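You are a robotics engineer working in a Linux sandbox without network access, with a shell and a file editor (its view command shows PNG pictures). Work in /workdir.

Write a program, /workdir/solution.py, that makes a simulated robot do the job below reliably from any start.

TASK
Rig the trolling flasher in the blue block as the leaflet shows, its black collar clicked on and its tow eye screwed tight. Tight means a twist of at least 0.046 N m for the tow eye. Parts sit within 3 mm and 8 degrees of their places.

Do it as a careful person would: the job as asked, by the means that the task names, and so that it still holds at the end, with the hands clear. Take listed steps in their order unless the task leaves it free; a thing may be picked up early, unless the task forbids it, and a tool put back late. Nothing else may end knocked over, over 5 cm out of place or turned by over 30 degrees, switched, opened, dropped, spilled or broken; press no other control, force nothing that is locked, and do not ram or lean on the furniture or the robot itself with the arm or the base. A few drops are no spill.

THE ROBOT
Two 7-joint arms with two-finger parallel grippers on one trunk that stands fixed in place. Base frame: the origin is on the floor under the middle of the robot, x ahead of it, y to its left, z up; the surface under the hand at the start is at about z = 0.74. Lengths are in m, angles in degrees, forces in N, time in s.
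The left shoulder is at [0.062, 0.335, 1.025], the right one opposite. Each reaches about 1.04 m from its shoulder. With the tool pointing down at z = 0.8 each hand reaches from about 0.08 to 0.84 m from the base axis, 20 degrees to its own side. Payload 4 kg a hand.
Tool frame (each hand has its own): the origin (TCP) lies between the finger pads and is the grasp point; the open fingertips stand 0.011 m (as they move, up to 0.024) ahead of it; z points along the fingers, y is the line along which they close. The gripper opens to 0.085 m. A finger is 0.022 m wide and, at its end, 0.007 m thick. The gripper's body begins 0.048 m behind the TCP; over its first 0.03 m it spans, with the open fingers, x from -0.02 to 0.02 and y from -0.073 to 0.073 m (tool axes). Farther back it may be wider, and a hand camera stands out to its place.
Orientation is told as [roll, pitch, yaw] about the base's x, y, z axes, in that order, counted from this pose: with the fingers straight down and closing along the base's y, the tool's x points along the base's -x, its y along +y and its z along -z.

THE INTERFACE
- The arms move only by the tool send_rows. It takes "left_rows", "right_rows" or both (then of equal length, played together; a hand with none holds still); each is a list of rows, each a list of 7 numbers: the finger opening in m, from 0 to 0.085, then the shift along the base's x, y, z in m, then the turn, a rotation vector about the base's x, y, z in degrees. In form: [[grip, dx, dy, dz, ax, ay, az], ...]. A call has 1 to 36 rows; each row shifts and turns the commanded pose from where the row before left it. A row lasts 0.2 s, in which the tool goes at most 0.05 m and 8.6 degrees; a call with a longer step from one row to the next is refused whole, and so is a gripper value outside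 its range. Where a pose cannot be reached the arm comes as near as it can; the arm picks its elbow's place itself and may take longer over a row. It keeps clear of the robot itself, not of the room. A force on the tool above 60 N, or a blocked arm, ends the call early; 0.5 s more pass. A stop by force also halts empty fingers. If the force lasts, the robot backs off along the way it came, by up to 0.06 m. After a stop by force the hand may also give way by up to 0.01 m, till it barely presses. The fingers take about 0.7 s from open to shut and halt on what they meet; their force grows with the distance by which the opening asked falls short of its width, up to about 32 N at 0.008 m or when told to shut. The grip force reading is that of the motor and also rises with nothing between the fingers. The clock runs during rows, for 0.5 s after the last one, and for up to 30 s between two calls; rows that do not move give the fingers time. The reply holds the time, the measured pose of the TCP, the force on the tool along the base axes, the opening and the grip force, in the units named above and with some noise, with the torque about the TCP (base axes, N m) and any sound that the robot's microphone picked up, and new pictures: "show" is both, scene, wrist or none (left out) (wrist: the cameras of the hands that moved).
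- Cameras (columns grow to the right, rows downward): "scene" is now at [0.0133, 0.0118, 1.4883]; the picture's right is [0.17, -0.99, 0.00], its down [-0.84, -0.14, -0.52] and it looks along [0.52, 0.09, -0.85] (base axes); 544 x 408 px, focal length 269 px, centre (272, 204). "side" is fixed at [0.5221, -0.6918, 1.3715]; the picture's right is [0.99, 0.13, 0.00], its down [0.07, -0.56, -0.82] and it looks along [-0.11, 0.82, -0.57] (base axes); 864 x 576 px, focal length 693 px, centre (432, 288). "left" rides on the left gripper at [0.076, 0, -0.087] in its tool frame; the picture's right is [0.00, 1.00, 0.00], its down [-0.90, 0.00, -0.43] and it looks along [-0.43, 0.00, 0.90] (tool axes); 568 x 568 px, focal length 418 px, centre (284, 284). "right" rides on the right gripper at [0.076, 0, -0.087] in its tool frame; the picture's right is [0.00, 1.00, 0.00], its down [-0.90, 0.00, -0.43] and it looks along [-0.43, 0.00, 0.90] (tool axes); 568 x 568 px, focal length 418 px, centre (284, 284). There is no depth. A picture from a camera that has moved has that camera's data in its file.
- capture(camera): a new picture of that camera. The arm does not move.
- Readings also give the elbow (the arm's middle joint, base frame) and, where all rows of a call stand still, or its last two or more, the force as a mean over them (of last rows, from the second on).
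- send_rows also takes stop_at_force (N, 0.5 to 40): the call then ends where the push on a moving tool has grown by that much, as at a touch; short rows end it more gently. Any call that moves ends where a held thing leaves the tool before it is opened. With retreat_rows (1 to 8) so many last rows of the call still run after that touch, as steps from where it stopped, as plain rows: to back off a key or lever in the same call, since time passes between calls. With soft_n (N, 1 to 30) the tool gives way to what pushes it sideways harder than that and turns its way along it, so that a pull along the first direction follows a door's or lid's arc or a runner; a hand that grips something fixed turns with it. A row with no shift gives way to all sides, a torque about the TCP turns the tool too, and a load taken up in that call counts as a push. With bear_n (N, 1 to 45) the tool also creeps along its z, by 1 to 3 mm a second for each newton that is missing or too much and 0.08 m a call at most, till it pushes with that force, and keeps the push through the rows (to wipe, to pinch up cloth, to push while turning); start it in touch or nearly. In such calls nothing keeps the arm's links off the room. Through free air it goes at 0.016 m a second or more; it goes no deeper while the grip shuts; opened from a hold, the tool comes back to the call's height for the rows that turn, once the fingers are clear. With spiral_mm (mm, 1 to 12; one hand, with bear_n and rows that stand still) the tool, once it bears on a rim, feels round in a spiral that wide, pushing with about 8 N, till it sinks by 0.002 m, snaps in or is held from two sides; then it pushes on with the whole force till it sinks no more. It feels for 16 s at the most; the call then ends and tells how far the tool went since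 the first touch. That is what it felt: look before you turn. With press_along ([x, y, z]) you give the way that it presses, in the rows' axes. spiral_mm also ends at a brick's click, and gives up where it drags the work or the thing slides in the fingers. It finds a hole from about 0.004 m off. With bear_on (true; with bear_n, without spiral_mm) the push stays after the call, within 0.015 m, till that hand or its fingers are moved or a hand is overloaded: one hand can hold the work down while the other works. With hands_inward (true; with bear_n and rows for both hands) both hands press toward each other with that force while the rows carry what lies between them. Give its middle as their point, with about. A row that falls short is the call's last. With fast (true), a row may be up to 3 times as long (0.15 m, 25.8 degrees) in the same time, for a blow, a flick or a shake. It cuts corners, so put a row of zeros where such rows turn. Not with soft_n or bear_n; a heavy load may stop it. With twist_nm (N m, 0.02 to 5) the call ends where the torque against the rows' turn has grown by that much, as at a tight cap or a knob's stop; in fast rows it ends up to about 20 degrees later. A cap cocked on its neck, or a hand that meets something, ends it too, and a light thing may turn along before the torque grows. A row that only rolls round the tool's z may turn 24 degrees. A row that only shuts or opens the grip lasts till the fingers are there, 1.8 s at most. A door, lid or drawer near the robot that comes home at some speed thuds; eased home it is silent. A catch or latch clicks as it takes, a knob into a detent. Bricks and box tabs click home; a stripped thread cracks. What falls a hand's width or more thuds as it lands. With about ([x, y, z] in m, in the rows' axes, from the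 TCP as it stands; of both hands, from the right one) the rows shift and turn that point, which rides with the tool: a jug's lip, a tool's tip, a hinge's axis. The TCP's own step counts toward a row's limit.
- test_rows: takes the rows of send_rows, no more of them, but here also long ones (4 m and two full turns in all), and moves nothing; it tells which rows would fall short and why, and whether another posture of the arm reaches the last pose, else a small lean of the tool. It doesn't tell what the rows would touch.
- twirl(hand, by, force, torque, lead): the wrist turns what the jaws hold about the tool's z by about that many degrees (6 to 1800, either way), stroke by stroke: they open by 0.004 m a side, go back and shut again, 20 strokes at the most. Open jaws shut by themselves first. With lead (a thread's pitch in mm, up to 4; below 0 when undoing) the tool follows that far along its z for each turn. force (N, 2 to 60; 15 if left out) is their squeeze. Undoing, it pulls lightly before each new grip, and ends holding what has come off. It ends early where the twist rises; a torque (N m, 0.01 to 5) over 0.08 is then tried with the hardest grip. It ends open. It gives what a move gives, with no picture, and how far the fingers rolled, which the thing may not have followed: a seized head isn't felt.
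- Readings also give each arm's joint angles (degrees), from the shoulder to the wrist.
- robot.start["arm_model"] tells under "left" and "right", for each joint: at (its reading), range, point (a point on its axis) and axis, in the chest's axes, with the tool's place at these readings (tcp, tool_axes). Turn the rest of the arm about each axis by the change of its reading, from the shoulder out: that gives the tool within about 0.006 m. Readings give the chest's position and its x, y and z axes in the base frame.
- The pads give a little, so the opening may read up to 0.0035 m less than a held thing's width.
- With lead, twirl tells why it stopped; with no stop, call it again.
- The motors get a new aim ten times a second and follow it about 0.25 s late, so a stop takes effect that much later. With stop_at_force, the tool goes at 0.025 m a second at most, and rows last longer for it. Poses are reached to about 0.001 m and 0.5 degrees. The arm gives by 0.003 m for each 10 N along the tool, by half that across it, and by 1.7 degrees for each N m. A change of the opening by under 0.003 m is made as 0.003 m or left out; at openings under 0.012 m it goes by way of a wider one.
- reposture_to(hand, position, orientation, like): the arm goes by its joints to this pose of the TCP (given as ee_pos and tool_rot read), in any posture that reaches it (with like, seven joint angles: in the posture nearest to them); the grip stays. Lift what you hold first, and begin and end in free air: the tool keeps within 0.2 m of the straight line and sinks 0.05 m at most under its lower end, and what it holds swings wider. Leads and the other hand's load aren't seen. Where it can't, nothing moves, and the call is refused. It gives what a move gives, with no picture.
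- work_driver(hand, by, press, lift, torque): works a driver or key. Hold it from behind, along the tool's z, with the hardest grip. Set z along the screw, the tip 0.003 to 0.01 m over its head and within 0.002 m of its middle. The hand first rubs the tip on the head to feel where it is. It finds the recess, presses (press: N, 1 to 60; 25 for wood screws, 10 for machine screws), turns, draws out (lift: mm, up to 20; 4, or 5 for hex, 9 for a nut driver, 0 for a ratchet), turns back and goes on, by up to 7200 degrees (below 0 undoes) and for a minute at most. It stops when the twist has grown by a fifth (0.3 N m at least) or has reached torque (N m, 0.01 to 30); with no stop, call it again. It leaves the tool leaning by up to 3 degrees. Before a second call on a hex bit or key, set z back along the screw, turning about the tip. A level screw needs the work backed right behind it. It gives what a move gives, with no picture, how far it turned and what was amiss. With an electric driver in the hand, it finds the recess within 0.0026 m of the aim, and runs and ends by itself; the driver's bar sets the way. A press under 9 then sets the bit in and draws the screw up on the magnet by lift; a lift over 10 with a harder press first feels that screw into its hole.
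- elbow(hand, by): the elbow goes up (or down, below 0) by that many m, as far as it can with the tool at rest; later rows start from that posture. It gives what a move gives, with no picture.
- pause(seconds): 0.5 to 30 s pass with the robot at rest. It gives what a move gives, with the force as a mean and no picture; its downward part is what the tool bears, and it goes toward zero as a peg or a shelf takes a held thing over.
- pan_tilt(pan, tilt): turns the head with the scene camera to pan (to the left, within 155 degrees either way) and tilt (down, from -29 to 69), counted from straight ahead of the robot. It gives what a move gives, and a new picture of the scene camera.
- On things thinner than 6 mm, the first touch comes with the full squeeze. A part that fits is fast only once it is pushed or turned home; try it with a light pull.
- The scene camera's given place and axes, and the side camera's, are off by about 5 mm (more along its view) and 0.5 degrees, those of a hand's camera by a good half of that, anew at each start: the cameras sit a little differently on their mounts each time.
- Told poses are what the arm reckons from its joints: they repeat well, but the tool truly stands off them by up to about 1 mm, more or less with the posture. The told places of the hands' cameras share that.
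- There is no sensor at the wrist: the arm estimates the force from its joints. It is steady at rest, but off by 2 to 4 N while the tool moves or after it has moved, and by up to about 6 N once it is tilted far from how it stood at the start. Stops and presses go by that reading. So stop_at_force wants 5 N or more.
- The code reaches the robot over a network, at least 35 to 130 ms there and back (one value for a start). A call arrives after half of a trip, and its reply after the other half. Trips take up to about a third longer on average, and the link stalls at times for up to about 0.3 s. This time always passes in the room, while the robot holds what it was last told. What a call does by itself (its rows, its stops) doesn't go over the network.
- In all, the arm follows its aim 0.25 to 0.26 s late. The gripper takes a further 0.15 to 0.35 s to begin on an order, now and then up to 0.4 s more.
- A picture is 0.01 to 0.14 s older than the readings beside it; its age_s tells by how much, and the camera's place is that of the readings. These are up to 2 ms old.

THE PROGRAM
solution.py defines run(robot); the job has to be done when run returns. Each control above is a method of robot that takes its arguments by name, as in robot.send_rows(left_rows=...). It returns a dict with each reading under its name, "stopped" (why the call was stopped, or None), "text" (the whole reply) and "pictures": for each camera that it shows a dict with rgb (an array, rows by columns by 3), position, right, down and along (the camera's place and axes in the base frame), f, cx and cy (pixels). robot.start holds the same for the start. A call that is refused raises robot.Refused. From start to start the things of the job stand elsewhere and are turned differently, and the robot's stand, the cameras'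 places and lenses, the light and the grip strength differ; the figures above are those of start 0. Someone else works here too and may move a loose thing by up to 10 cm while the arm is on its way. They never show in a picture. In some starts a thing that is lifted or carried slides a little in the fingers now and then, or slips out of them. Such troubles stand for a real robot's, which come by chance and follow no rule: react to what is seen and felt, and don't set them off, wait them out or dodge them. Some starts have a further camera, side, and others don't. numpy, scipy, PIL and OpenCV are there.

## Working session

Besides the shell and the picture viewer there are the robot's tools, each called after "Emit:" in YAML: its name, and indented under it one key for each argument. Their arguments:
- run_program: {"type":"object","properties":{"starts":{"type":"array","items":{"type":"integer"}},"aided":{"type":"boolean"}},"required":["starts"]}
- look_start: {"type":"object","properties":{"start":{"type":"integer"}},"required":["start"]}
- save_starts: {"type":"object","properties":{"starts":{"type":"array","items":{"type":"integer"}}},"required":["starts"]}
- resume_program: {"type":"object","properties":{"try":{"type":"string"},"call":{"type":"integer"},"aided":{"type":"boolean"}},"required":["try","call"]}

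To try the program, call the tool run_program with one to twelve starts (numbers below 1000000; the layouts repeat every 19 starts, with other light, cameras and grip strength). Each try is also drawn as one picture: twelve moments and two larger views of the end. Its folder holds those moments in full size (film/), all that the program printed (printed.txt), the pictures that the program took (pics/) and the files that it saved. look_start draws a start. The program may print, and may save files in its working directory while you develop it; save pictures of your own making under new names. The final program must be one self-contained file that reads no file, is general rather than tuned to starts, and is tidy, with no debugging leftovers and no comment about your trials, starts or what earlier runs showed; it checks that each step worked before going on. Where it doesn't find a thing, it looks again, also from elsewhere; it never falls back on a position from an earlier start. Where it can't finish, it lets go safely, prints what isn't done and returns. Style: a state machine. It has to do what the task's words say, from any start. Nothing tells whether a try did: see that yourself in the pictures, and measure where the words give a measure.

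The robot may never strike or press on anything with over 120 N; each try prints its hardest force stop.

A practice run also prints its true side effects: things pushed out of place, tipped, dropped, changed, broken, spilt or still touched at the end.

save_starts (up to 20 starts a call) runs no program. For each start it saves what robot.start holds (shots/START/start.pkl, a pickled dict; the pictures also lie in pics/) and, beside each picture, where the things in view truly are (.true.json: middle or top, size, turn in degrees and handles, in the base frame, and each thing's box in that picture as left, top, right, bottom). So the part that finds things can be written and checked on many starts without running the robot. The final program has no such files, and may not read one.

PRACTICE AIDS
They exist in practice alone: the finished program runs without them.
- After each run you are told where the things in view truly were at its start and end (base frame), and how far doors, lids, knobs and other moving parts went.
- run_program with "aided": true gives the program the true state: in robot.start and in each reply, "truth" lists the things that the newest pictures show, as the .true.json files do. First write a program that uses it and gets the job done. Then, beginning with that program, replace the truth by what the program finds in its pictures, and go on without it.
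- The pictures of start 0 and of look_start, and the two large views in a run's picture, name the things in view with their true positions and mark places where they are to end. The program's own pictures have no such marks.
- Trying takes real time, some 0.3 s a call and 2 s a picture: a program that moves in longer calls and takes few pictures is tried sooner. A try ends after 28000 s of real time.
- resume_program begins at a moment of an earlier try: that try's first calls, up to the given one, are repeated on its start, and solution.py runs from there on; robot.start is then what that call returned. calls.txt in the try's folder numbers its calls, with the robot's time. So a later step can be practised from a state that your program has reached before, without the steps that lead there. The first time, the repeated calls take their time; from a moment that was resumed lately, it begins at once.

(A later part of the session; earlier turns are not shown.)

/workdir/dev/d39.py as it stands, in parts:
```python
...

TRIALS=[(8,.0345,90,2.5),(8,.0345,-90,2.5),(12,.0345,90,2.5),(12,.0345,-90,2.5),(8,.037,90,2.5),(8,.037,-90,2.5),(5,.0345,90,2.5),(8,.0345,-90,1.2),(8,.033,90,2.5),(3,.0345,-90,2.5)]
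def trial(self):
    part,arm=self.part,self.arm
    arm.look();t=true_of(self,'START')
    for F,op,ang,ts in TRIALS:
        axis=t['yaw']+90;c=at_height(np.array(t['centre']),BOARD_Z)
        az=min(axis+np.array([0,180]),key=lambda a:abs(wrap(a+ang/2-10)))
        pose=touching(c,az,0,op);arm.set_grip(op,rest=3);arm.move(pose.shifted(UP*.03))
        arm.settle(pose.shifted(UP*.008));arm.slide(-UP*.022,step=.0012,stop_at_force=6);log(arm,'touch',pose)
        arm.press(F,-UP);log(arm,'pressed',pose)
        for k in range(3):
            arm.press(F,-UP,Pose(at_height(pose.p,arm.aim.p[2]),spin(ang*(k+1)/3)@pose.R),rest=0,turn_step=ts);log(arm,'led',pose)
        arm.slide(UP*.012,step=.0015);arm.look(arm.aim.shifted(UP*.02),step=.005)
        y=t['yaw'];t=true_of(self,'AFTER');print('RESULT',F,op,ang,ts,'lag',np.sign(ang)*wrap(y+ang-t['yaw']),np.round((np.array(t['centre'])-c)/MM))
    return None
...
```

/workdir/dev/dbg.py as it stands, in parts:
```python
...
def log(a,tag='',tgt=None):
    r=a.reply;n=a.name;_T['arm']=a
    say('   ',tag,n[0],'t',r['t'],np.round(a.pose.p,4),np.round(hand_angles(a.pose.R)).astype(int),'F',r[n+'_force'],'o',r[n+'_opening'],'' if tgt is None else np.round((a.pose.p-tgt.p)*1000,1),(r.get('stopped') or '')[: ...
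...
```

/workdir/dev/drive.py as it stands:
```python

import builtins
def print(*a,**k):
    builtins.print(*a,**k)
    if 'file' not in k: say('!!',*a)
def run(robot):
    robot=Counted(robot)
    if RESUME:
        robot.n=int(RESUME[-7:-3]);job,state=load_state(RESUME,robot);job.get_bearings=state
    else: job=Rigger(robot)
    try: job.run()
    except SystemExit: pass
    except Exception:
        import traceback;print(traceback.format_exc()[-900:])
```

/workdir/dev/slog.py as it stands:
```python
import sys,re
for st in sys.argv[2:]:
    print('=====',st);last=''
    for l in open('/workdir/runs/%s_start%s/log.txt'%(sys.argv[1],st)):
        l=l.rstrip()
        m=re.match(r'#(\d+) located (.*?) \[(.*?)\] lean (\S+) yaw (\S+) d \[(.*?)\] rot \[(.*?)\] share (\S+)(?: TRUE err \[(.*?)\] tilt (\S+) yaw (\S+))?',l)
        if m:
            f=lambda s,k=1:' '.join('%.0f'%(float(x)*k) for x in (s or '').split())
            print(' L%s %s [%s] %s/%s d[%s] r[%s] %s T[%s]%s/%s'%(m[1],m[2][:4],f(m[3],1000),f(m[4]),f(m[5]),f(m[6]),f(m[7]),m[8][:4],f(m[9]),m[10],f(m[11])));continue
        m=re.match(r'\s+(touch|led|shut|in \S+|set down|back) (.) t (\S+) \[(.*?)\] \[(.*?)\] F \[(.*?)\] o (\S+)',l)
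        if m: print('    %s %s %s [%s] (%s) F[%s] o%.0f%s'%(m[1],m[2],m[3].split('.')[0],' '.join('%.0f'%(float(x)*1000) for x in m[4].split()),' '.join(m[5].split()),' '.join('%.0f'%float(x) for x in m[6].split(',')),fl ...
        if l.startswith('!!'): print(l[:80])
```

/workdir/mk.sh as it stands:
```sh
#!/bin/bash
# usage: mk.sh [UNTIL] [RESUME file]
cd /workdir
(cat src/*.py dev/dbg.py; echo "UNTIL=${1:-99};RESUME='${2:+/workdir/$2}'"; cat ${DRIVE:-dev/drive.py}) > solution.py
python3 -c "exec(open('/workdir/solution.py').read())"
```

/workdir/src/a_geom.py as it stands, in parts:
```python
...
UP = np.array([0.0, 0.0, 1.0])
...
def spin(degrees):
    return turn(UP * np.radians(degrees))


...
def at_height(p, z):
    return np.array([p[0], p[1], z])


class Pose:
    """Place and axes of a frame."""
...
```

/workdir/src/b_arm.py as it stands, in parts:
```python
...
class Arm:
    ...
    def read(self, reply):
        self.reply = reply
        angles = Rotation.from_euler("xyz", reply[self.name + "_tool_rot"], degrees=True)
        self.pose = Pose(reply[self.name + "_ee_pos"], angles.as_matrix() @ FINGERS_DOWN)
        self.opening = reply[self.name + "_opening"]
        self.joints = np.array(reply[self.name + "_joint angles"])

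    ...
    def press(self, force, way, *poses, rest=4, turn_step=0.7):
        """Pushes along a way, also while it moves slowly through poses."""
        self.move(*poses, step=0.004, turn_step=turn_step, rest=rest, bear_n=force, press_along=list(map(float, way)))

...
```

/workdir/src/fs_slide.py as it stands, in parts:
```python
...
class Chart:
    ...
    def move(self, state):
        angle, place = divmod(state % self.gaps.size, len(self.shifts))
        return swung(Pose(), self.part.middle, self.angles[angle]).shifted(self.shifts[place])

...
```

```bash
cd /workdir; python3 dev/slog.py 032 204 206 207 208 | grep -v "^    led.* o[0-9]$" | cut -c1-100 | head -230
```

```text
===== 204
 L021 leaf [460 -410 834] 1/0 d[-0 -0 -1] r[0 -1 2] 0.69 T[-1 -0 0]1/0
    shut r 93 [460 -410 850] (0 -8) F[-1 -2 1] o1
!! DROP leaf [0.016 0.11  0.   ] t 101.1
!! Step 1: dropped on purpose.
 L041 leaf [544 -306 741] 90/158 d[-23 -56 1] r[167 -68 -0] 0.80 T[-0 0 0]90/158
!! Step 1: there is no way to take the leaf.
 L060 leaf [544 -306 741] 90/158 d[-0 0 -0] r[0 -0 -0] 0.83 T[-0 0 -0]90/158
!! Step 1: there is no way to take the leaf.
 L079 leaf [544 -305 741] 90/158 d[-0 0 0] r[0 -0 -0] 0.82 T[-0 0 -0]90/158
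!! Step 1: there is no way to take the leaf.
!! EXPERIMENT leaf GIVEN UP t 394.2
 L098 disc [440 199 779] 1/0 d[0 -1 1] r[-1 -1 -0] 0.73 T[0 -1 -0]0/-90
    shut r 411 [440 193 794] (90 51) F[-2 -4 1] o60
!! DROP disc star [-0.024 -0.074  0.   ] t 416.2
!! Step 1: dropped on purpose.
 L118 disc [415 124 760] 0/89 d[0 1 0] r[-0 0 89] 0.68 T[0 -0 1]0/-90
    touch l 539 [415 124 780] (0 0) F[2 1 0] o48
    led l 546 [455 143 780] (10 0) F[-2 -0 7] o48
    led l 550 [506 153 780] (-10 0) F[0 -2 8] o48
    led l 554 [516 194 780] (0 0) F[-1 -1 9] o48
 L120 disc [503 181 758] 0/83 d[-12 -12 1] r[-0 0 -6] 0.66 T[-0 -1 -1]0/-97
 L121 disc [503 182 759] 0/83 d[0 0 0] r[0 -0 -0] 0.64 T[0 -0 -0]0/-97
    touch l 603 [503 182 780] (-50 0) F[-1 1 3] o48
    led l 608 [548 180 780] (-50 0) F[-2 1 10] o49
 L123 disc [544 179 754] 18/83 d[-4 -2 1] r[0 -1 -0] 0.55 T[-2 -1 -2]18/-97
    touch l 672 [543 180 780] (-50 0) F[2 1 3] o48
    led l 675 [548 179 780] (-50 0) F[-1 1 7] o49
 L125 disc [548 178 752] 16/83 d[-0 -1 -1] r[0 -3 0] 0.53 T[-1 0 -3]17/-97
    touch l 736 [548 178 780] (-50 0) F[2 2 1] o48
    led l 740 [549 206 780] (-50 0) F[-1 -2 9] o49
 L127 disc [548 206 752] 16/83 d[0 -2 -1] r[-0 -3 -1] 0.54 T[-1 -0 -3]16/-97
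    touch l 796 [548 206 780] (-20 0) F[1 1 1] o48
    led l 801 [519 234 780] (-30 0) F[1 -2 8] o49
    led l 803 [508 246 780] (-30 0) F[2 -2 8] o49
 L129 disc [508 241 759] 0/74 d[-0 -4 1] r[-0 0 1] 0.63 T[-0 0 -1]0/-107
    touch l 839 [508 241 780] (-30 0) F[2 0 2] o48
    led l 846 [478 290 780] (-20 0) F[1 -2 7] o49
    led l 848 [478 304 780] (-20 0) F[1 -2 8] o49
 L131 disc [480 295 756] 0/82 d[3 -8 3] r[19 -0 -2] 0.52 T[0 -3 -0]18/-99
    touch l 899 [481 295 780] (30 0) F[-0 1 1] o48
    led l 902 [472 303 780] (40 0) F[2 -2 7] o49
 L133 disc [472 304 752] 15/91 d[1 1 -2] r[4 1 -1] 0.56 T[-0 -1 -3]17/-89
    shut l 933 [472 301 767] (91 37) F[2 -0 1] o61
!! EXPERIMENT disc star RECOVERED t 936.3
    back l 963 [440 207 791] (-90 52) F[2 -1 4] o61
!! Not done: shaft, keel weight, green bead, star bush, disc star, collar, red b
===== 206
 L021 disc [439 249 779] 2/0 d[0 0 1] r[-2 -0 0] 0.79 T[-1 -1 -1]0/-90
    shut r 98 [439 243 792] (90 50) F[2 1 0] o60
!! DROP disc star [-0.082 -0.046  0.   ] t 103.2
!! Step 1: dropped on purpose.
 L041 disc [356 203 760] 0/-1 d[-1 0 -2] r[-0 -0 0] 0.58 T[-2 -0 -4]6/-91
!! FORCED DRAG
    touch l 241 [379 180 787] (0 0) F[2 0 -1] o0
 L043 disc [358 217 765] 8/-4 d[-18 -25 7] r[1 8 -4] 0.60 T[-1 0 2]6/-93
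 L044 disc [359 217 762] 6/-3 d[0 -0 -4] r[-0 -2 1] 0.60 T[-0 -0 -2]6/-93
    touch l 327 [354 213 788] (40 -12) F[0 -0 3] o48
    led l 334 [373 263 782] (20 -12) F[1 -3 8] o49
    led l 337 [373 276 783] (10 -12) F[1 0 8] o44
 L046 disc [373 269 758] 0/57 d[-6 -8 0] r[-0 -0 90] 0.63 T[-0 -1 -1]0/-124
    touch l 382 [367 268 782] (0 -12) F[3 -0 0] o48
    led l 389 [386 315 782] (30 -12) F[1 -2 8] o48
    led l 392 [389 348 782] (40 -12) F[2 -2 8] o48
 L048 disc [396 346 757] 19/4 d[4 -6 3] r[2 -32 -88] 0.58 T[0 -1 0]19/-87
    touch l 440 [391 342 783] (40 -12) F[2 0 1] o48
    led l 442 [392 347 782] (39 -12) F[2 -4 8] o48
 L050 disc [397 352 753] 18/3 d[1 0 0] r[2 1 -0] 0.56 T[-0 -1 -2]17/-87
    shut l 477 [398 349 769] (93 35) F[1 -2 -0] o61
!! EXPERIMENT disc star RECOVERED t 479.8
    back l 487 [436 243 792] (60 51) F[-3 -0 -0] o61
 L052 leaf [459 -360 834] 1/0 d[0 -0 -0] r[0 -1 1] 0.72 T[-2 -0 0]1/0
    shut r 512 [460 -360 851] (1 -8) F[0 2 3] o1
!! DROP leaf [0.007 0.064 0.   ] t 517.8
!! Step 1: dropped on purpose.
 L091 leaf [547 -302 741] 90/-70 d[-27 -25 -14] r[61 5 30] 0.92 T[-1 0 -0]90/-70
 L092 leaf [547 -302 741] 90/-70 d[0 -0 0] r[-0 0 0] 0.88 T[-1 0 0]90/-70
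!! Step 1: there is no way to take the leaf.
 L111 leaf [547 -302 741] 90/-70 d[-0 -0 -0] r[-0 0 0] 0.88 T[-1 -0 -0]90/-70
!! Step 1: there is no way to take the leaf.
 L130 leaf [547 -302 741] 90/-70 d[0 -0 0] r[0 -0 0] 0.88 T[-1 -0 0]90/-70
!! Step 1: there is no way to take the leaf.
!! EXPERIMENT leaf GIVEN UP t 881.7
!! Not done: shaft, keel weight, green bead, star bush, disc star, collar, red b
===== 207
 L021 disc [490 299 779] 2/-0 d[0 -1 0] r[-0 -2 -0] 0.71 T[0 -1 -0]0/-90
    shut r 93 [490 292 793] (90 52) F[1 0 2] o60
!! DROP disc star [-0.077 -0.062  0.   ] t 98.2
!! Step 1: dropped on purpose.
 L041 disc [413 234 759] 0/0 d[-0 -0 -1] r[0 -0 1] 0.62 T[-0 -0 -0]0/-90
!! FORCED DRAG
    touch l 211 [435 210 783] (0 0) F[1 2 0] o0
 L043 disc [383 262 759] 0/0 d[0 -1 1] r[0 0 -0] 0.64 T[0 0 -0]0/-90
    touch l 262 [380 257 782] (60 -12) F[1 -0 2] o48
    led l 270 [349 311 781] (10 -12) F[3 -1 8] o49
    led l 277 [337 364 781] (-40 -12) F[2 -1 7] o49
 L045 disc [328 339 759] 0/44 d[-15 -23 1] r[0 -0 144] 0.63 T[0 1 -0]0/-136
 L046 disc [328 338 759] 0/44 d[-0 -1 -0] r[-0 -0 -0] 0.64 T[0 0 -0]0/-136
    touch l 344 [328 339 783] (-50 -25) F[1 1 0] o48
    led l 351 [337 386 782] (-20 -25) F[3 -1 8] o49
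    led l 353 [337 404 783] (-10 -25) F[2 0 10] o49
 L048 disc [342 386 759] 0/56 d[4 -17 6] r[19 -5 -28] 0.60 T[-0 -0 -0]0/-124
 L049 disc [342 385 758] 0/57 d[1 -1 -0] r[-0 0 1] 0.62 T[0 -1 -1]0/-124
    touch l 414 [336 385 782] (0 -12) F[2 2 2] o48
    led l 420 [337 400 782] (30 -12) F[0 -0 8] o48
 L051 disc [344 399 755] 16/77 d[2 -4 1] r[4 -4 -9] 0.49 T[0 -1 -2]17/-103
    touch l 467 [338 398 782] (10 -12) F[2 1 -1] o48
    led l 470 [337 401 782] (20 -12) F[1 -0 7] o48
 L053 disc [346 403 755] 17/81 d[2 0 2] r[2 -3 -5] 0.49 T[1 -1 -0]16/-99
 L054 disc [346 403 754] 15/82 d[-0 0 -1] r[2 1 -0] 0.54 T[1 -1 -2]16/-99
    touch l 545 [340 402 782] (10 -12) F[2 1 2] o48
    led l 549 [368 401 781] (20 -12) F[-0 2 5] o49
 L056 disc [368 405 752] 14/7 d[-8 2 -1] r[6 -26 -81] 0.50 T[0 -1 -2]16/-83
    touch l 595 [364 401 782] (40 -12) F[2 1 -1] o48
    led l 598 [391 400 775] (40 -12) F[0 1 4] o47
!! Step 1: the disc star does not come to lie as it should.
 L077 disc [372 406 755] 18/5 d[1 0 2] r[-2 -1 0] 0.54 T[0 0 0]16/-85
    shut l 700 [373 404 770] (95 34) F[1 2 -0] o60
!! EXPERIMENT disc star RECOVERED t 703.2
    back l 710 [487 293 794] (60 53) F[1 2 3] o60
 L079 leaf [510 -311 834] 1/0 d[-1 -1 0] r[0 -1 2] 0.65 T[-0 -0 0]1/0
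    shut r 740 [510 -310 852] (0 -7) F[0 -1 2] o1
!! DROP leaf [-0.052  0.027  0.   ] t 744.5
!! Step 1: dropped on purpose.
 L099 leaf [557 -279 761] 120/-180 d[54 -2 -19] r[-65 1 -162] 0.67 T[1 -1 -1]113/-180
    shut r 824 [551 -280 789] (2 -20) F[-1 -1 1] o1
    set down r 838 [423 -167 794] (-24 10) F[0 -0 1] o1
 L100 leaf [435 -185 758] 90/66 d[-5 -10 -15] r[83 -36 -0] 0.81 T[-0 0 -0]90/67
 L101 leaf [436 -185 759] 90/66 d[0 -0 0] r[0 -0 0] 0.84 T[0 0 0]90/67
    touch r 890 [408 -172 780] (-114 0) F[1 1 3] o48
    led r 898 [408 -223 780] (-63 0) F[-0 2 7] o48
    led r 904 [410 -272 780] (-23 0) F[-0 2 9] o49
    led r 909 [407 -324 780] (-13 0) F[-1 2 7] o49
    led r 910 [408 -342 780] (-13 0) F[-1 4 7] o49
 L103 leaf [421 -304 758] 90/123 d[5 10 -0] r[-0 -0 -44] 0.77 T[1 1 -1]90/122
 L104 leaf [421 -305 759] 90/122 d[-0 -1 1] r[0 -0 -1] 0.80 T[0 0 -0]90/122
    touch r 954 [399 -326 782] (-58 12) F[-0 1 1] o48
    led r 962 [412 -370 781] (-8 12) F[0 2 8] o49
    led r 964 [410 -385 782] (-8 12) F[-1 4 8] o49
 L106 leaf [421 -379 742] 90/118 d[12 -24 -21] r[-18 9 -54] 0.89 T[0 0 1]90/118
 L107 leaf [421 -379 742] 90/118 d[-0 -0 -0] r[0 -0 -0] 0.86 T[0 -0 1]90/118
!! Step 1: there is no way to take the leaf.
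 L127 leaf [421 -379 742] 90/118 d[-0 -0 -0] r[-0 0 0] 0.88 T[0 -0 0]90/118
!! Step 1: there is no way to take the leaf.
!! Not done: shaft, keel weight, green bead, star bush, disc star, collar, red b
===== 208
 L021 leaf [510 -261 834] 0/1 d[1 -1 1] r[0 0 2] 0.71 T[-1 -1 0]1/0
    shut r 91 [511 -261 851] (1 -8) F[-0 -0 0] o1
!! DROP leaf [-0.036  0.112  0.   ] t 100.1
!! Step 1: dropped on purpose.
 L041 leaf [578 -150 772] 95/-178 d[1 -0 1] r[0 -0 -0] 0.64 T[0 -0 2]96/179
    shut r 185 [581 -150 788] (-1 -12) F[0 -0 -0] o1
    set down r 197 [351 -63 791] (-3 -6) F[0 -2 5] o1
 L042 leaf [352 -67 760] 90/-130 d[3 -4 -13] r[-85 33 -29] 0.86 T[0 0 1]90/-129
 L043 leaf [353 -67 761] 90/-129 d[1 0 1] r[-0 -0 1] 0.85 T[1 0 2]90/-129
!! FORCED DRAG
    touch r 241 [349 -63 783] (0 0) F[0 -2 1] o0
 L045 leaf [324 -107 760] 90/-128 d[1 -0 2] r[0 0 1] 0.83 T[0 0 2]90/-129
    touch r 287 [300 -88 780] (52 0) F[1 -1 1] o48
    led r 295 [302 -138 780] (22 1) F[2 1 10] o49
    led r 301 [310 -189 780] (52 0) F[0 0 5] o49
    led r 306 [360 -219 780] (82 0) F[-1 0 6] o49
    led r 313 [393 -269 779] (122 0) F[0 -0 8] o49
    led r 316 [390 -289 779] (142 0) F[-0 3 9] o49
 L047 leaf [405 -294 761] 90/-76 d[-4 -29 3] r[-0 -0 -38] 0.83 T[0 0 2]90/-76
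 L048 leaf [406 -294 760] 90/-75 d[1 0 -1] r[0 0 1] 0.81 T[1 0 1]90/-76
    touch r 364 [376 -296 782] (-75 -12) F[1 -0 3] o48
    led r 372 [373 -308 782] (-25 -12) F[1 1 7] o49
    led r 375 [370 -333 782] (-5 -12) F[-0 0 7] o49
 L050 leaf [380 -308 763] 72/-9 d[0 -2 -0] r[-1 1 -4] 0.80 T[-0 0 1]71/-9
    shut r 409 [375 -340 769] (81 -12) F[0 -2 0] o29
    in -0.7 r 429 [510 -277 805] (91 61) F[1 1 6] o30
 L052 leaf [509 -261 834] 1/2 d[-1 0 -0] r[-0 -1 1] 0.75 T[-1 -1 0]0/1
    shut r 452 [510 -261 852] (2 -7) F[1 0 1] o1
!! EXPERIMENT leaf RECOVERED t 455.3
    in -0.0 r 462 [509 -260 852] (2 -7) F[1 -0 7] o1
 L054 disc [490 349 779] 2/90 d[1 -0 1] r[-0 -1 0] 0.74 T[0 -1 -0]0/-90
    shut r 485 [490 342 793] (90 52) F[2 1 2] o61
!! Step 1: the disc star slipped from the fingers.
 L074 disc [474 409 758] 0/2 d[-0 0 0] r[-0 0 -0] 0.60 T[-0 -0 -1]0/-88
    touch l 584 [474 409 780] (-30 0) F[-3 -4 0] o48
    led l 589 [475 451 780] (-30 0) F[-1 -7 9] o49
 L076 disc [473 447 755] 19/1 d[-1 -5 1] r[0 -0 -1] 0.54 T[-0 -2 -2]19/-89
    touch l 641 [473 448 780] (40 0) F[-3 -5 0] o48
    led l 643 [473 451 780] (40 0) F[-3 -7 6] o49
 L078 disc [472 452 755] 19/2 d[-1 -0 2] r[0 -2 1] 0.55 T[0 -1 1]18/-88
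    shut l 678 [472 451 771] (92 33) F[-3 -4 2] o60
!! DROP disc star [-0.08  -0.114  0.   ] t 682.4
!! Step 1: dropped on purpose.
 L098 disc [388 350 766] 12/4 d[1 1 -1] r[3 4 -0] 0.62 T[0 0 -1]11/-87
    shut l 780 [389 355 782] (-87 41) F[-1 -4 2] o60
!! EXPERIMENT disc star RECOVERED t 783.2
    back l 817 [485 342 792] (60 53) F[-2 -4 5] o60
 L100 leaf [508 -261 834] 2/2 d[-1 -0 -0] r[0 -1 1] 0.75 T[-1 -1 0]0/1
    shut r 845 [509 -260 852] (2 -7) F[1 -0 1] o1
!! DROP leaf [-0.039  0.121  0.   ] t 852.6
!! Step 1: dropped on purpose.
 L120 leaf [572 -147 760] 90/97 d[2 2 0] r[0 -0 3] 0.85 T[-0 -1 -1]94/96
    touch r 959 [545 -152 800] (0 -25) F[1 -1 2] o5
 L122 leaf [578 -164 762] 90/96 d[-14 -16 4] r[0 0 -1] 0.78 T[-1 0 1]94/96
 L123 leaf [578 -164 760] 94/96 d[-0 -0 -2] r[-1 4 -0] 0.80 T[-1 0 1]94/96
    touch r 1008 [548 -167 787] (0 0) F[0 -2 0] o4
    led r 1011 [555 -166 786] (0 0) F[2 -1 -0] o2 STOP
 L125 leaf [578 -164 760] 94/96 d[-20 0 2] r[-0 4 -0] 0.80 T[-1 0 1]94/96
 L126 leaf [578 -164 760] 94/96 d[0 0 -0] r[0 0 0] 0.85 T[-1 0 1]94/96
    touch r 1052 [548 -166 787] (0 0) F[1 -1 1] o0
    led r 1055 [556 -166 786] (0 0) F[2 -1 1] o4 STOP
 L128 leaf [578 -164 759] 90/98 d[-20 -0 1] r[-0 -0 2] 0.66 T[-1 -1 -2]94/96
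 L129 leaf [578 -164 760] 94/96 d[0 -0 1] r[0 4 -2] 0.80 T[-1 0 1]94/96
    touch r 1098 [548 -167 787] (0 0) F[1 -1 2] o0
    led r 1101 [562 -166 786] (0 0) F[1 0 1] o4 STOP
 L131 leaf [578 -164 760] 94/96 d[-20 -0 2] r[-0 4 -0] 0.79 T[-0 0 1]94/96
 L132 leaf [578 -164 760] 94/96 d[0 0 0] r[-0 -0 -0] 0.85 T[-0 0 1]94/96
    touch r 1145 [549 -167 787] (0 0) F[3 -0 1] o0
    led r 1148 [556 -166 787] (0 0) F[1 -1 1] o1 STOP
 L134 leaf [578 -164 759] 95/96 d[-20 0 1] r[0 5 -0] 0.79 T[-0 0 0]94/96
 L135 leaf [578 -164 759] 95/96 d[0 -0 -0] r[0 0 -0] 0.84 T[-0 0 0]94/96
    touch r 1188 [549 -166 786] (0 0) F[-0 -1 1] o0
!! Step 1: the leaf does not come to lie as it should.
!! Not done: shaft, keel weight, green bead, star bush, disc star, collar, red b
```

```bash
cd /workdir; python3 - <<'EOF'
s=open('dev/d39.py').read()
s=s.replace("TRIALS=[(8,.0345,90,2.5),(8,.0345,-90,2.5),(12,.0345,90,2.5),(12,.0345,-90,2.5),(8,.037,90,2.5),(8,.037,-90,2.5),(5,.0345,90,2.5),(8,.0345,-90,1.2),(8,.033,90,2.5),(3,.0345,-90,2.5)]",
 "TRIALS=[(4,.05,90,2.5,35),(4,.05,-90,2.5,35),(4,.05,90,2.5,35),(4,.06,-90,2.5,48),(4,.06,90,2.5,48),(0,.05,-90,2.5,35),(0,.05,90,2.5,35)]")
s=s.replace("for F,op,ang,ts in TRIALS:","for F,op,ang,ts,pre in TRIALS:").replace("az=min(axis+np.array([0,180])","az=min(axis+pre*np.sign(ang)+np.array([0,180])")
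s=s.replace("""        arm.press(F,-UP);log(arm,'pressed',pose)
""","""        if F: arm.press(F,-UP);log(arm,'pressed',pose)
""").replace("""            arm.press(F,-UP,Pose(at_height(pose.p,arm.aim.p[2]),spin(ang*(k+1)/3)@pose.R),rest=0,turn_step=ts);log(arm,'led',pose)
""","""            g=Pose(at_height(pose.p,arm.aim.p[2]),spin(ang*(k+1)/3)@pose.R)
            if F: arm.press(F,-UP,g,rest=0,turn_step=ts)
            else: arm.move(g,turn_step=ts)
            log(arm,'led',pose)
""")
open('dev/d40.py','w').write(s)
EOF
DRIVE=dev/d40.py ./mk.sh 99 runs/032_start208/ck_0076.st
```

```text
(no output)
```

Emit:
resume_program:
  try: "032_start208"
  call: 76
  aided: true

```text
start 208: the program ran to its end; ended at 406 s after 81 calls; force stops 0; side effects: none; picture: runs/039_start208/film.png
truly, at the start (base frame, m): green rig bead middle [0.294, 0.319, 0.763], turned 123.0 degrees; star bush middle [0.348, 0.219, 0.767], turned 19.0 degrees; disc star middle [0.49, 0.35, 0.779], turned -90.0 degrees; red rig bead middle [0.388, 0.353, 0.763], turned -158.0 degrees; leaf carrier middle [0.542, 0.227, 0.775], turned -117.0 degrees; core tube middle [0.525, -0.065, 0.783], turned -90.0 degrees; rotor leaf middle [0.511, -0.125, 0.804], turned 0.0 degrees; rotor leaf middle [0.511, -0.17, 0.804], turned 0.0 degrees; rotor leaf middle [0.511, -0.215, 0.804], turned 0.0 degrees; rotor leaf middle [0.511, -0.26, 0.804], turned 0.0 degrees; leaf hood middle [0.312, -0.271, 0.767], turned 89.0 degrees; red rig bead middle [0.412, -0.063, 0.763], turned -78.0 degrees; nose cone middle [0.34, -0.16, 0.766], turned -90.0 degrees; green rig bead middle [0.471, -0.092, 0.763], turned -45.0 degrees; flasher shaft middle [0.4, 0.074, 0.772], turned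 0.0 degrees; star collar middle [0.412, 0.3, 0.762], turned -96.0 degrees
truly, at the end (base frame, m): keel weight middle [0.317, 0.431, 0.766], turned -28.0 degrees; green rig bead middle [0.294, 0.319, 0.763], turned 123.0 degrees; star bush middle [0.348, 0.219, 0.767], turned 19.0 degrees; disc star middle [0.49, 0.35, 0.779], turned -90.0 degrees; red rig bead middle [0.388, 0.353, 0.763], turned -158.0 degrees; leaf carrier middle [0.542, 0.227, 0.775], turned -117.0 degrees; core tube middle [0.525, -0.065, 0.783], turned -90.0 degrees; rotor leaf middle [0.511, -0.125, 0.804], turned 0.0 degrees; rotor leaf middle [0.511, -0.17, 0.804], turned 0.0 degrees; rotor leaf middle [0.511, -0.215, 0.804], turned 0.0 degrees; rotor leaf middle [0.332, -0.046, 0.759], turned -81.0 degrees; leaf hood middle [0.312, -0.271, 0.767], turned 89.0 degrees; red rig bead middle [0.412, -0.063, 0.763], turned -78.0 degrees; nose cone middle [0.34, -0.16, 0.766], turned -90.0 degrees; green rig bead middle [0.471, -0.092, 0.763], turned -45.0 degrees; flasher shaft middle [0.4, 0.074, 0.772], turned 0.0 degrees
START ([0.329, -0.048, 0.759], -129.0, 90)
AFTER ([0.329, -0.055, 0.759], -71.0, 90)
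RESULT 4 0.05 90 2.5 lag 32.0 [ 0. -7.  1.]
AFTER ([0.329, -0.056, 0.759], -149.0, 90)
RESULT 4 0.05 -90 2.5 lag 12.0 [ 0. -1.  1.]
AFTER ([0.328, -0.056, 0.759], -88.0, 90)
RESULT 4 0.05 90 2.5 lag 29.0 [-1.  0.  1.]
AFTER ([0.327, -0.057, 0.759], -148.0, 90)
RESULT 4 0.06 -90 2.5 lag 30.0 [-1. -1.  1.]
AFTER ([0.327, -0.061, 0.759], -87.0, 90)
RESULT 4 0.06 90 2.5 lag 29.0 [ 0. -4.  1.]
AFTER ([0.333, -0.054, 0.759], -133.0, 90)
RESULT 0 0.05 -90 2.5 lag 44.0 [6. 7. 1.]
AFTER ([0.332, -0.046, 0.759], -81.0, 90)
RESULT 0 0.05 90 2.5 lag 38.0 [-1.  8.  1.]
```

```bash
cd /workdir; grep "touch\|led\|pressed\|STOP\|RESULT" runs/039_start208/log.txt | cut -c1-110
```

```text
    touch r t 228.9 [ 0.3289 -0.0474  0.779 ] [-4  0] F [-0.1, -1.2, 0.4] o 0.0504 [-0.1  0.6  0.3] stopped in
    pressed r t 230.3 [ 0.329  -0.0472  0.7789] [-4  0] F [-0.9, -0.1, 4.3] o 0.0504 [0.  0.8 0.2]  
    led r t 233.5 [ 0.329  -0.049   0.7791] [26  0] F [-0.1, -1.2, 2.4] o 0.0504 [ 0.  -1.   0.4]  
    led r t 236.5 [ 0.3294 -0.047   0.78  ] [56  0] F [0.2, -1.2, 4.2] o 0.0508 [0.4 1.  1.3]  
    led r t 239.7 [ 0.3293 -0.049   0.7797] [86  0] F [0.0, -0.4, 4.1] o 0.0504 [ 0.3 -1.   1. ]  
!! RESULT 4 0.05 90 2.5 lag 32.0 [ 0. -7.  1.]
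    touch r t 256.6 [ 0.3292 -0.0549  0.7789] [-16   0] F [-0.2, -2.1, 0.7] o 0.0504 [0.2 0.1 0.2] stopped in 
    pressed r t 258.0 [ 0.3294 -0.0546  0.7789] [-16   0] F [-1.0, -2.5, 4.9] o 0.0504 [0.4 0.4 0.2]  
    led r t 261.2 [ 0.3289 -0.0546  0.7788] [-46   0] F [0.8, -0.6, 3.2] o 0.0508 [-0.1  0.4  0.1]  
    led r t 264.4 [ 0.3288 -0.0547  0.7788] [-76   0] F [0.3, -0.7, 3.4] o 0.0504 [-0.2  0.3  0.1]  
    led r t 267.4 [ 0.3293 -0.0549  0.7788] [-106    0] F [0.3, -1.3, 3.5] o 0.0508 [0.3 0.1 0.1]  
!! RESULT 4 0.05 -90 2.5 lag 12.0 [ 0. -1.  1.]
    touch r t 285.6 [ 0.3295 -0.0557  0.779 ] [-24   0] F [0.2, -2.3, 2.0] o 0.0504 [0.5 0.3 0.3] stopped in r
    pressed r t 287.0 [ 0.3296 -0.0555  0.7789] [-24   0] F [-0.1, -2.5, 5.5] o 0.0504 [0.6 0.5 0.2]  
    led r t 290.2 [ 0.3291 -0.056   0.7789] [6 0] F [-1.0, -1.2, 3.1] o 0.0508 [0.1 0.  0.2]  
    led r t 293.4 [ 0.3297 -0.0557  0.7797] [36  0] F [0.7, -1.4, 3.9] o 0.0508 [0.7 0.3 1. ]  
    led r t 296.6 [ 0.3281 -0.0553  0.7799] [66  0] F [1.0, -0.4, 2.8] o 0.0504 [-0.9  0.7  1.2]  
!! RESULT 4 0.05 90 2.5 lag 29.0 [-1.  0.  1.]
    touch r t 314.8 [ 0.3282 -0.0561  0.7771] [134   0] F [0.0, -0.6, 0.4] o 0.0605 [ 0.2 -0.1  0.5] stopped i
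    pressed r t 316.2 [ 0.3281 -0.056   0.777 ] [134   0] F [0.4, -1.3, 3.0] o 0.0605 [0.1 0.  0.4]  
    led r t 319.2 [ 0.3281 -0.0559  0.7777] [104   0] F [-0.1, -2.1, 3.1] o 0.0608 [0.1 0.1 1.1]  
    led r t 322.4 [ 0.328  -0.0563  0.778 ] [74  0] F [1.3, -1.6, 3.4] o 0.0605 [ 0.  -0.3  1.4]  
    led r t 325.6 [ 0.328  -0.0567  0.7778] [44  0] F [-0.7, -0.6, 1.6] o 0.0605 [ 0.  -0.7  1.2]  
!! RESULT 4 0.06 -90 2.5 lag 30.0 [-1. -1.  1.]
    touch r t 339.5 [ 0.3273 -0.0563  0.7767] [-10   0] F [0.0, -0.6, 0.4] o 0.0605 [0.3 0.7 0.1] stopped in r
    pressed r t 340.9 [ 0.3273 -0.0564  0.7767] [-10   0] F [-0.5, -1.5, 4.5] o 0.0605 [0.3 0.6 0.1]  
    led r t 344.1 [ 0.3275 -0.0566  0.7771] [20  0] F [0.2, -2.1, 6.9] o 0.0608 [0.5 0.4 0.5]  
    led r t 347.3 [ 0.3274 -0.0562  0.7778] [50  0] F [1.8, 0.0, 5.4] o 0.0608 [0.4 0.8 1.2]  
    led r t 350.5 [ 0.3273 -0.0586  0.7777] [80  0] F [0.3, -1.5, 2.8] o 0.0608 [ 0.3 -1.6  1.1]  
!! RESULT 4 0.06 90 2.5 lag 29.0 [ 0. -4.  1.]
    touch r t 363.9 [ 0.3273 -0.0606  0.7791] [-32   0] F [0.0, -1.0, 1.8] o 0.0504 [0.3 0.4 0.4] stopped in r
    led r t 367.1 [ 0.3271 -0.0605  0.7803] [-62   0] F [1.5, -0.8, 2.0] o 0.0504 [0.1 0.5 1.6]  
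    led r t 370.1 [ 0.327  -0.0613  0.7803] [-92   0] F [-0.5, -1.9, 4.3] o 0.0504 [ 0.  -0.3  1.6]  
    led r t 373.1 [ 0.3266 -0.061   0.7802] [-122    0] F [-0.6, -1.0, 4.4] o 0.0504 [-0.4  0.   1.5]  
!! RESULT 0 0.05 -90 2.5 lag 44.0 [6. 7. 1.]
    touch r t 392.3 [ 0.3327 -0.0537  0.7789] [-8  0] F [-0.7, -1.1, 1.3] o 0.0504 [-0.3  0.3  0.2] stopped in
    led r t 395.5 [ 0.3339 -0.0538  0.7794] [22  0] F [1.7, -0.8, 3.8] o 0.0504 [0.9 0.2 0.7]  
    led r t 398.5 [ 0.3329 -0.0534  0.7801] [52  0] F [0.2, -1.5, 2.1] o 0.0504 [-0.1  0.6  1.4]  
    led r t 401.5 [ 0.3331 -0.0532  0.7802] [82  0] F [0.2, -0.8, 1.8] o 0.0504 [0.1 0.8 1.5]  
!! RESULT 0 0.05 90 2.5 lag 38.0 [-1.  8.  1.]
```

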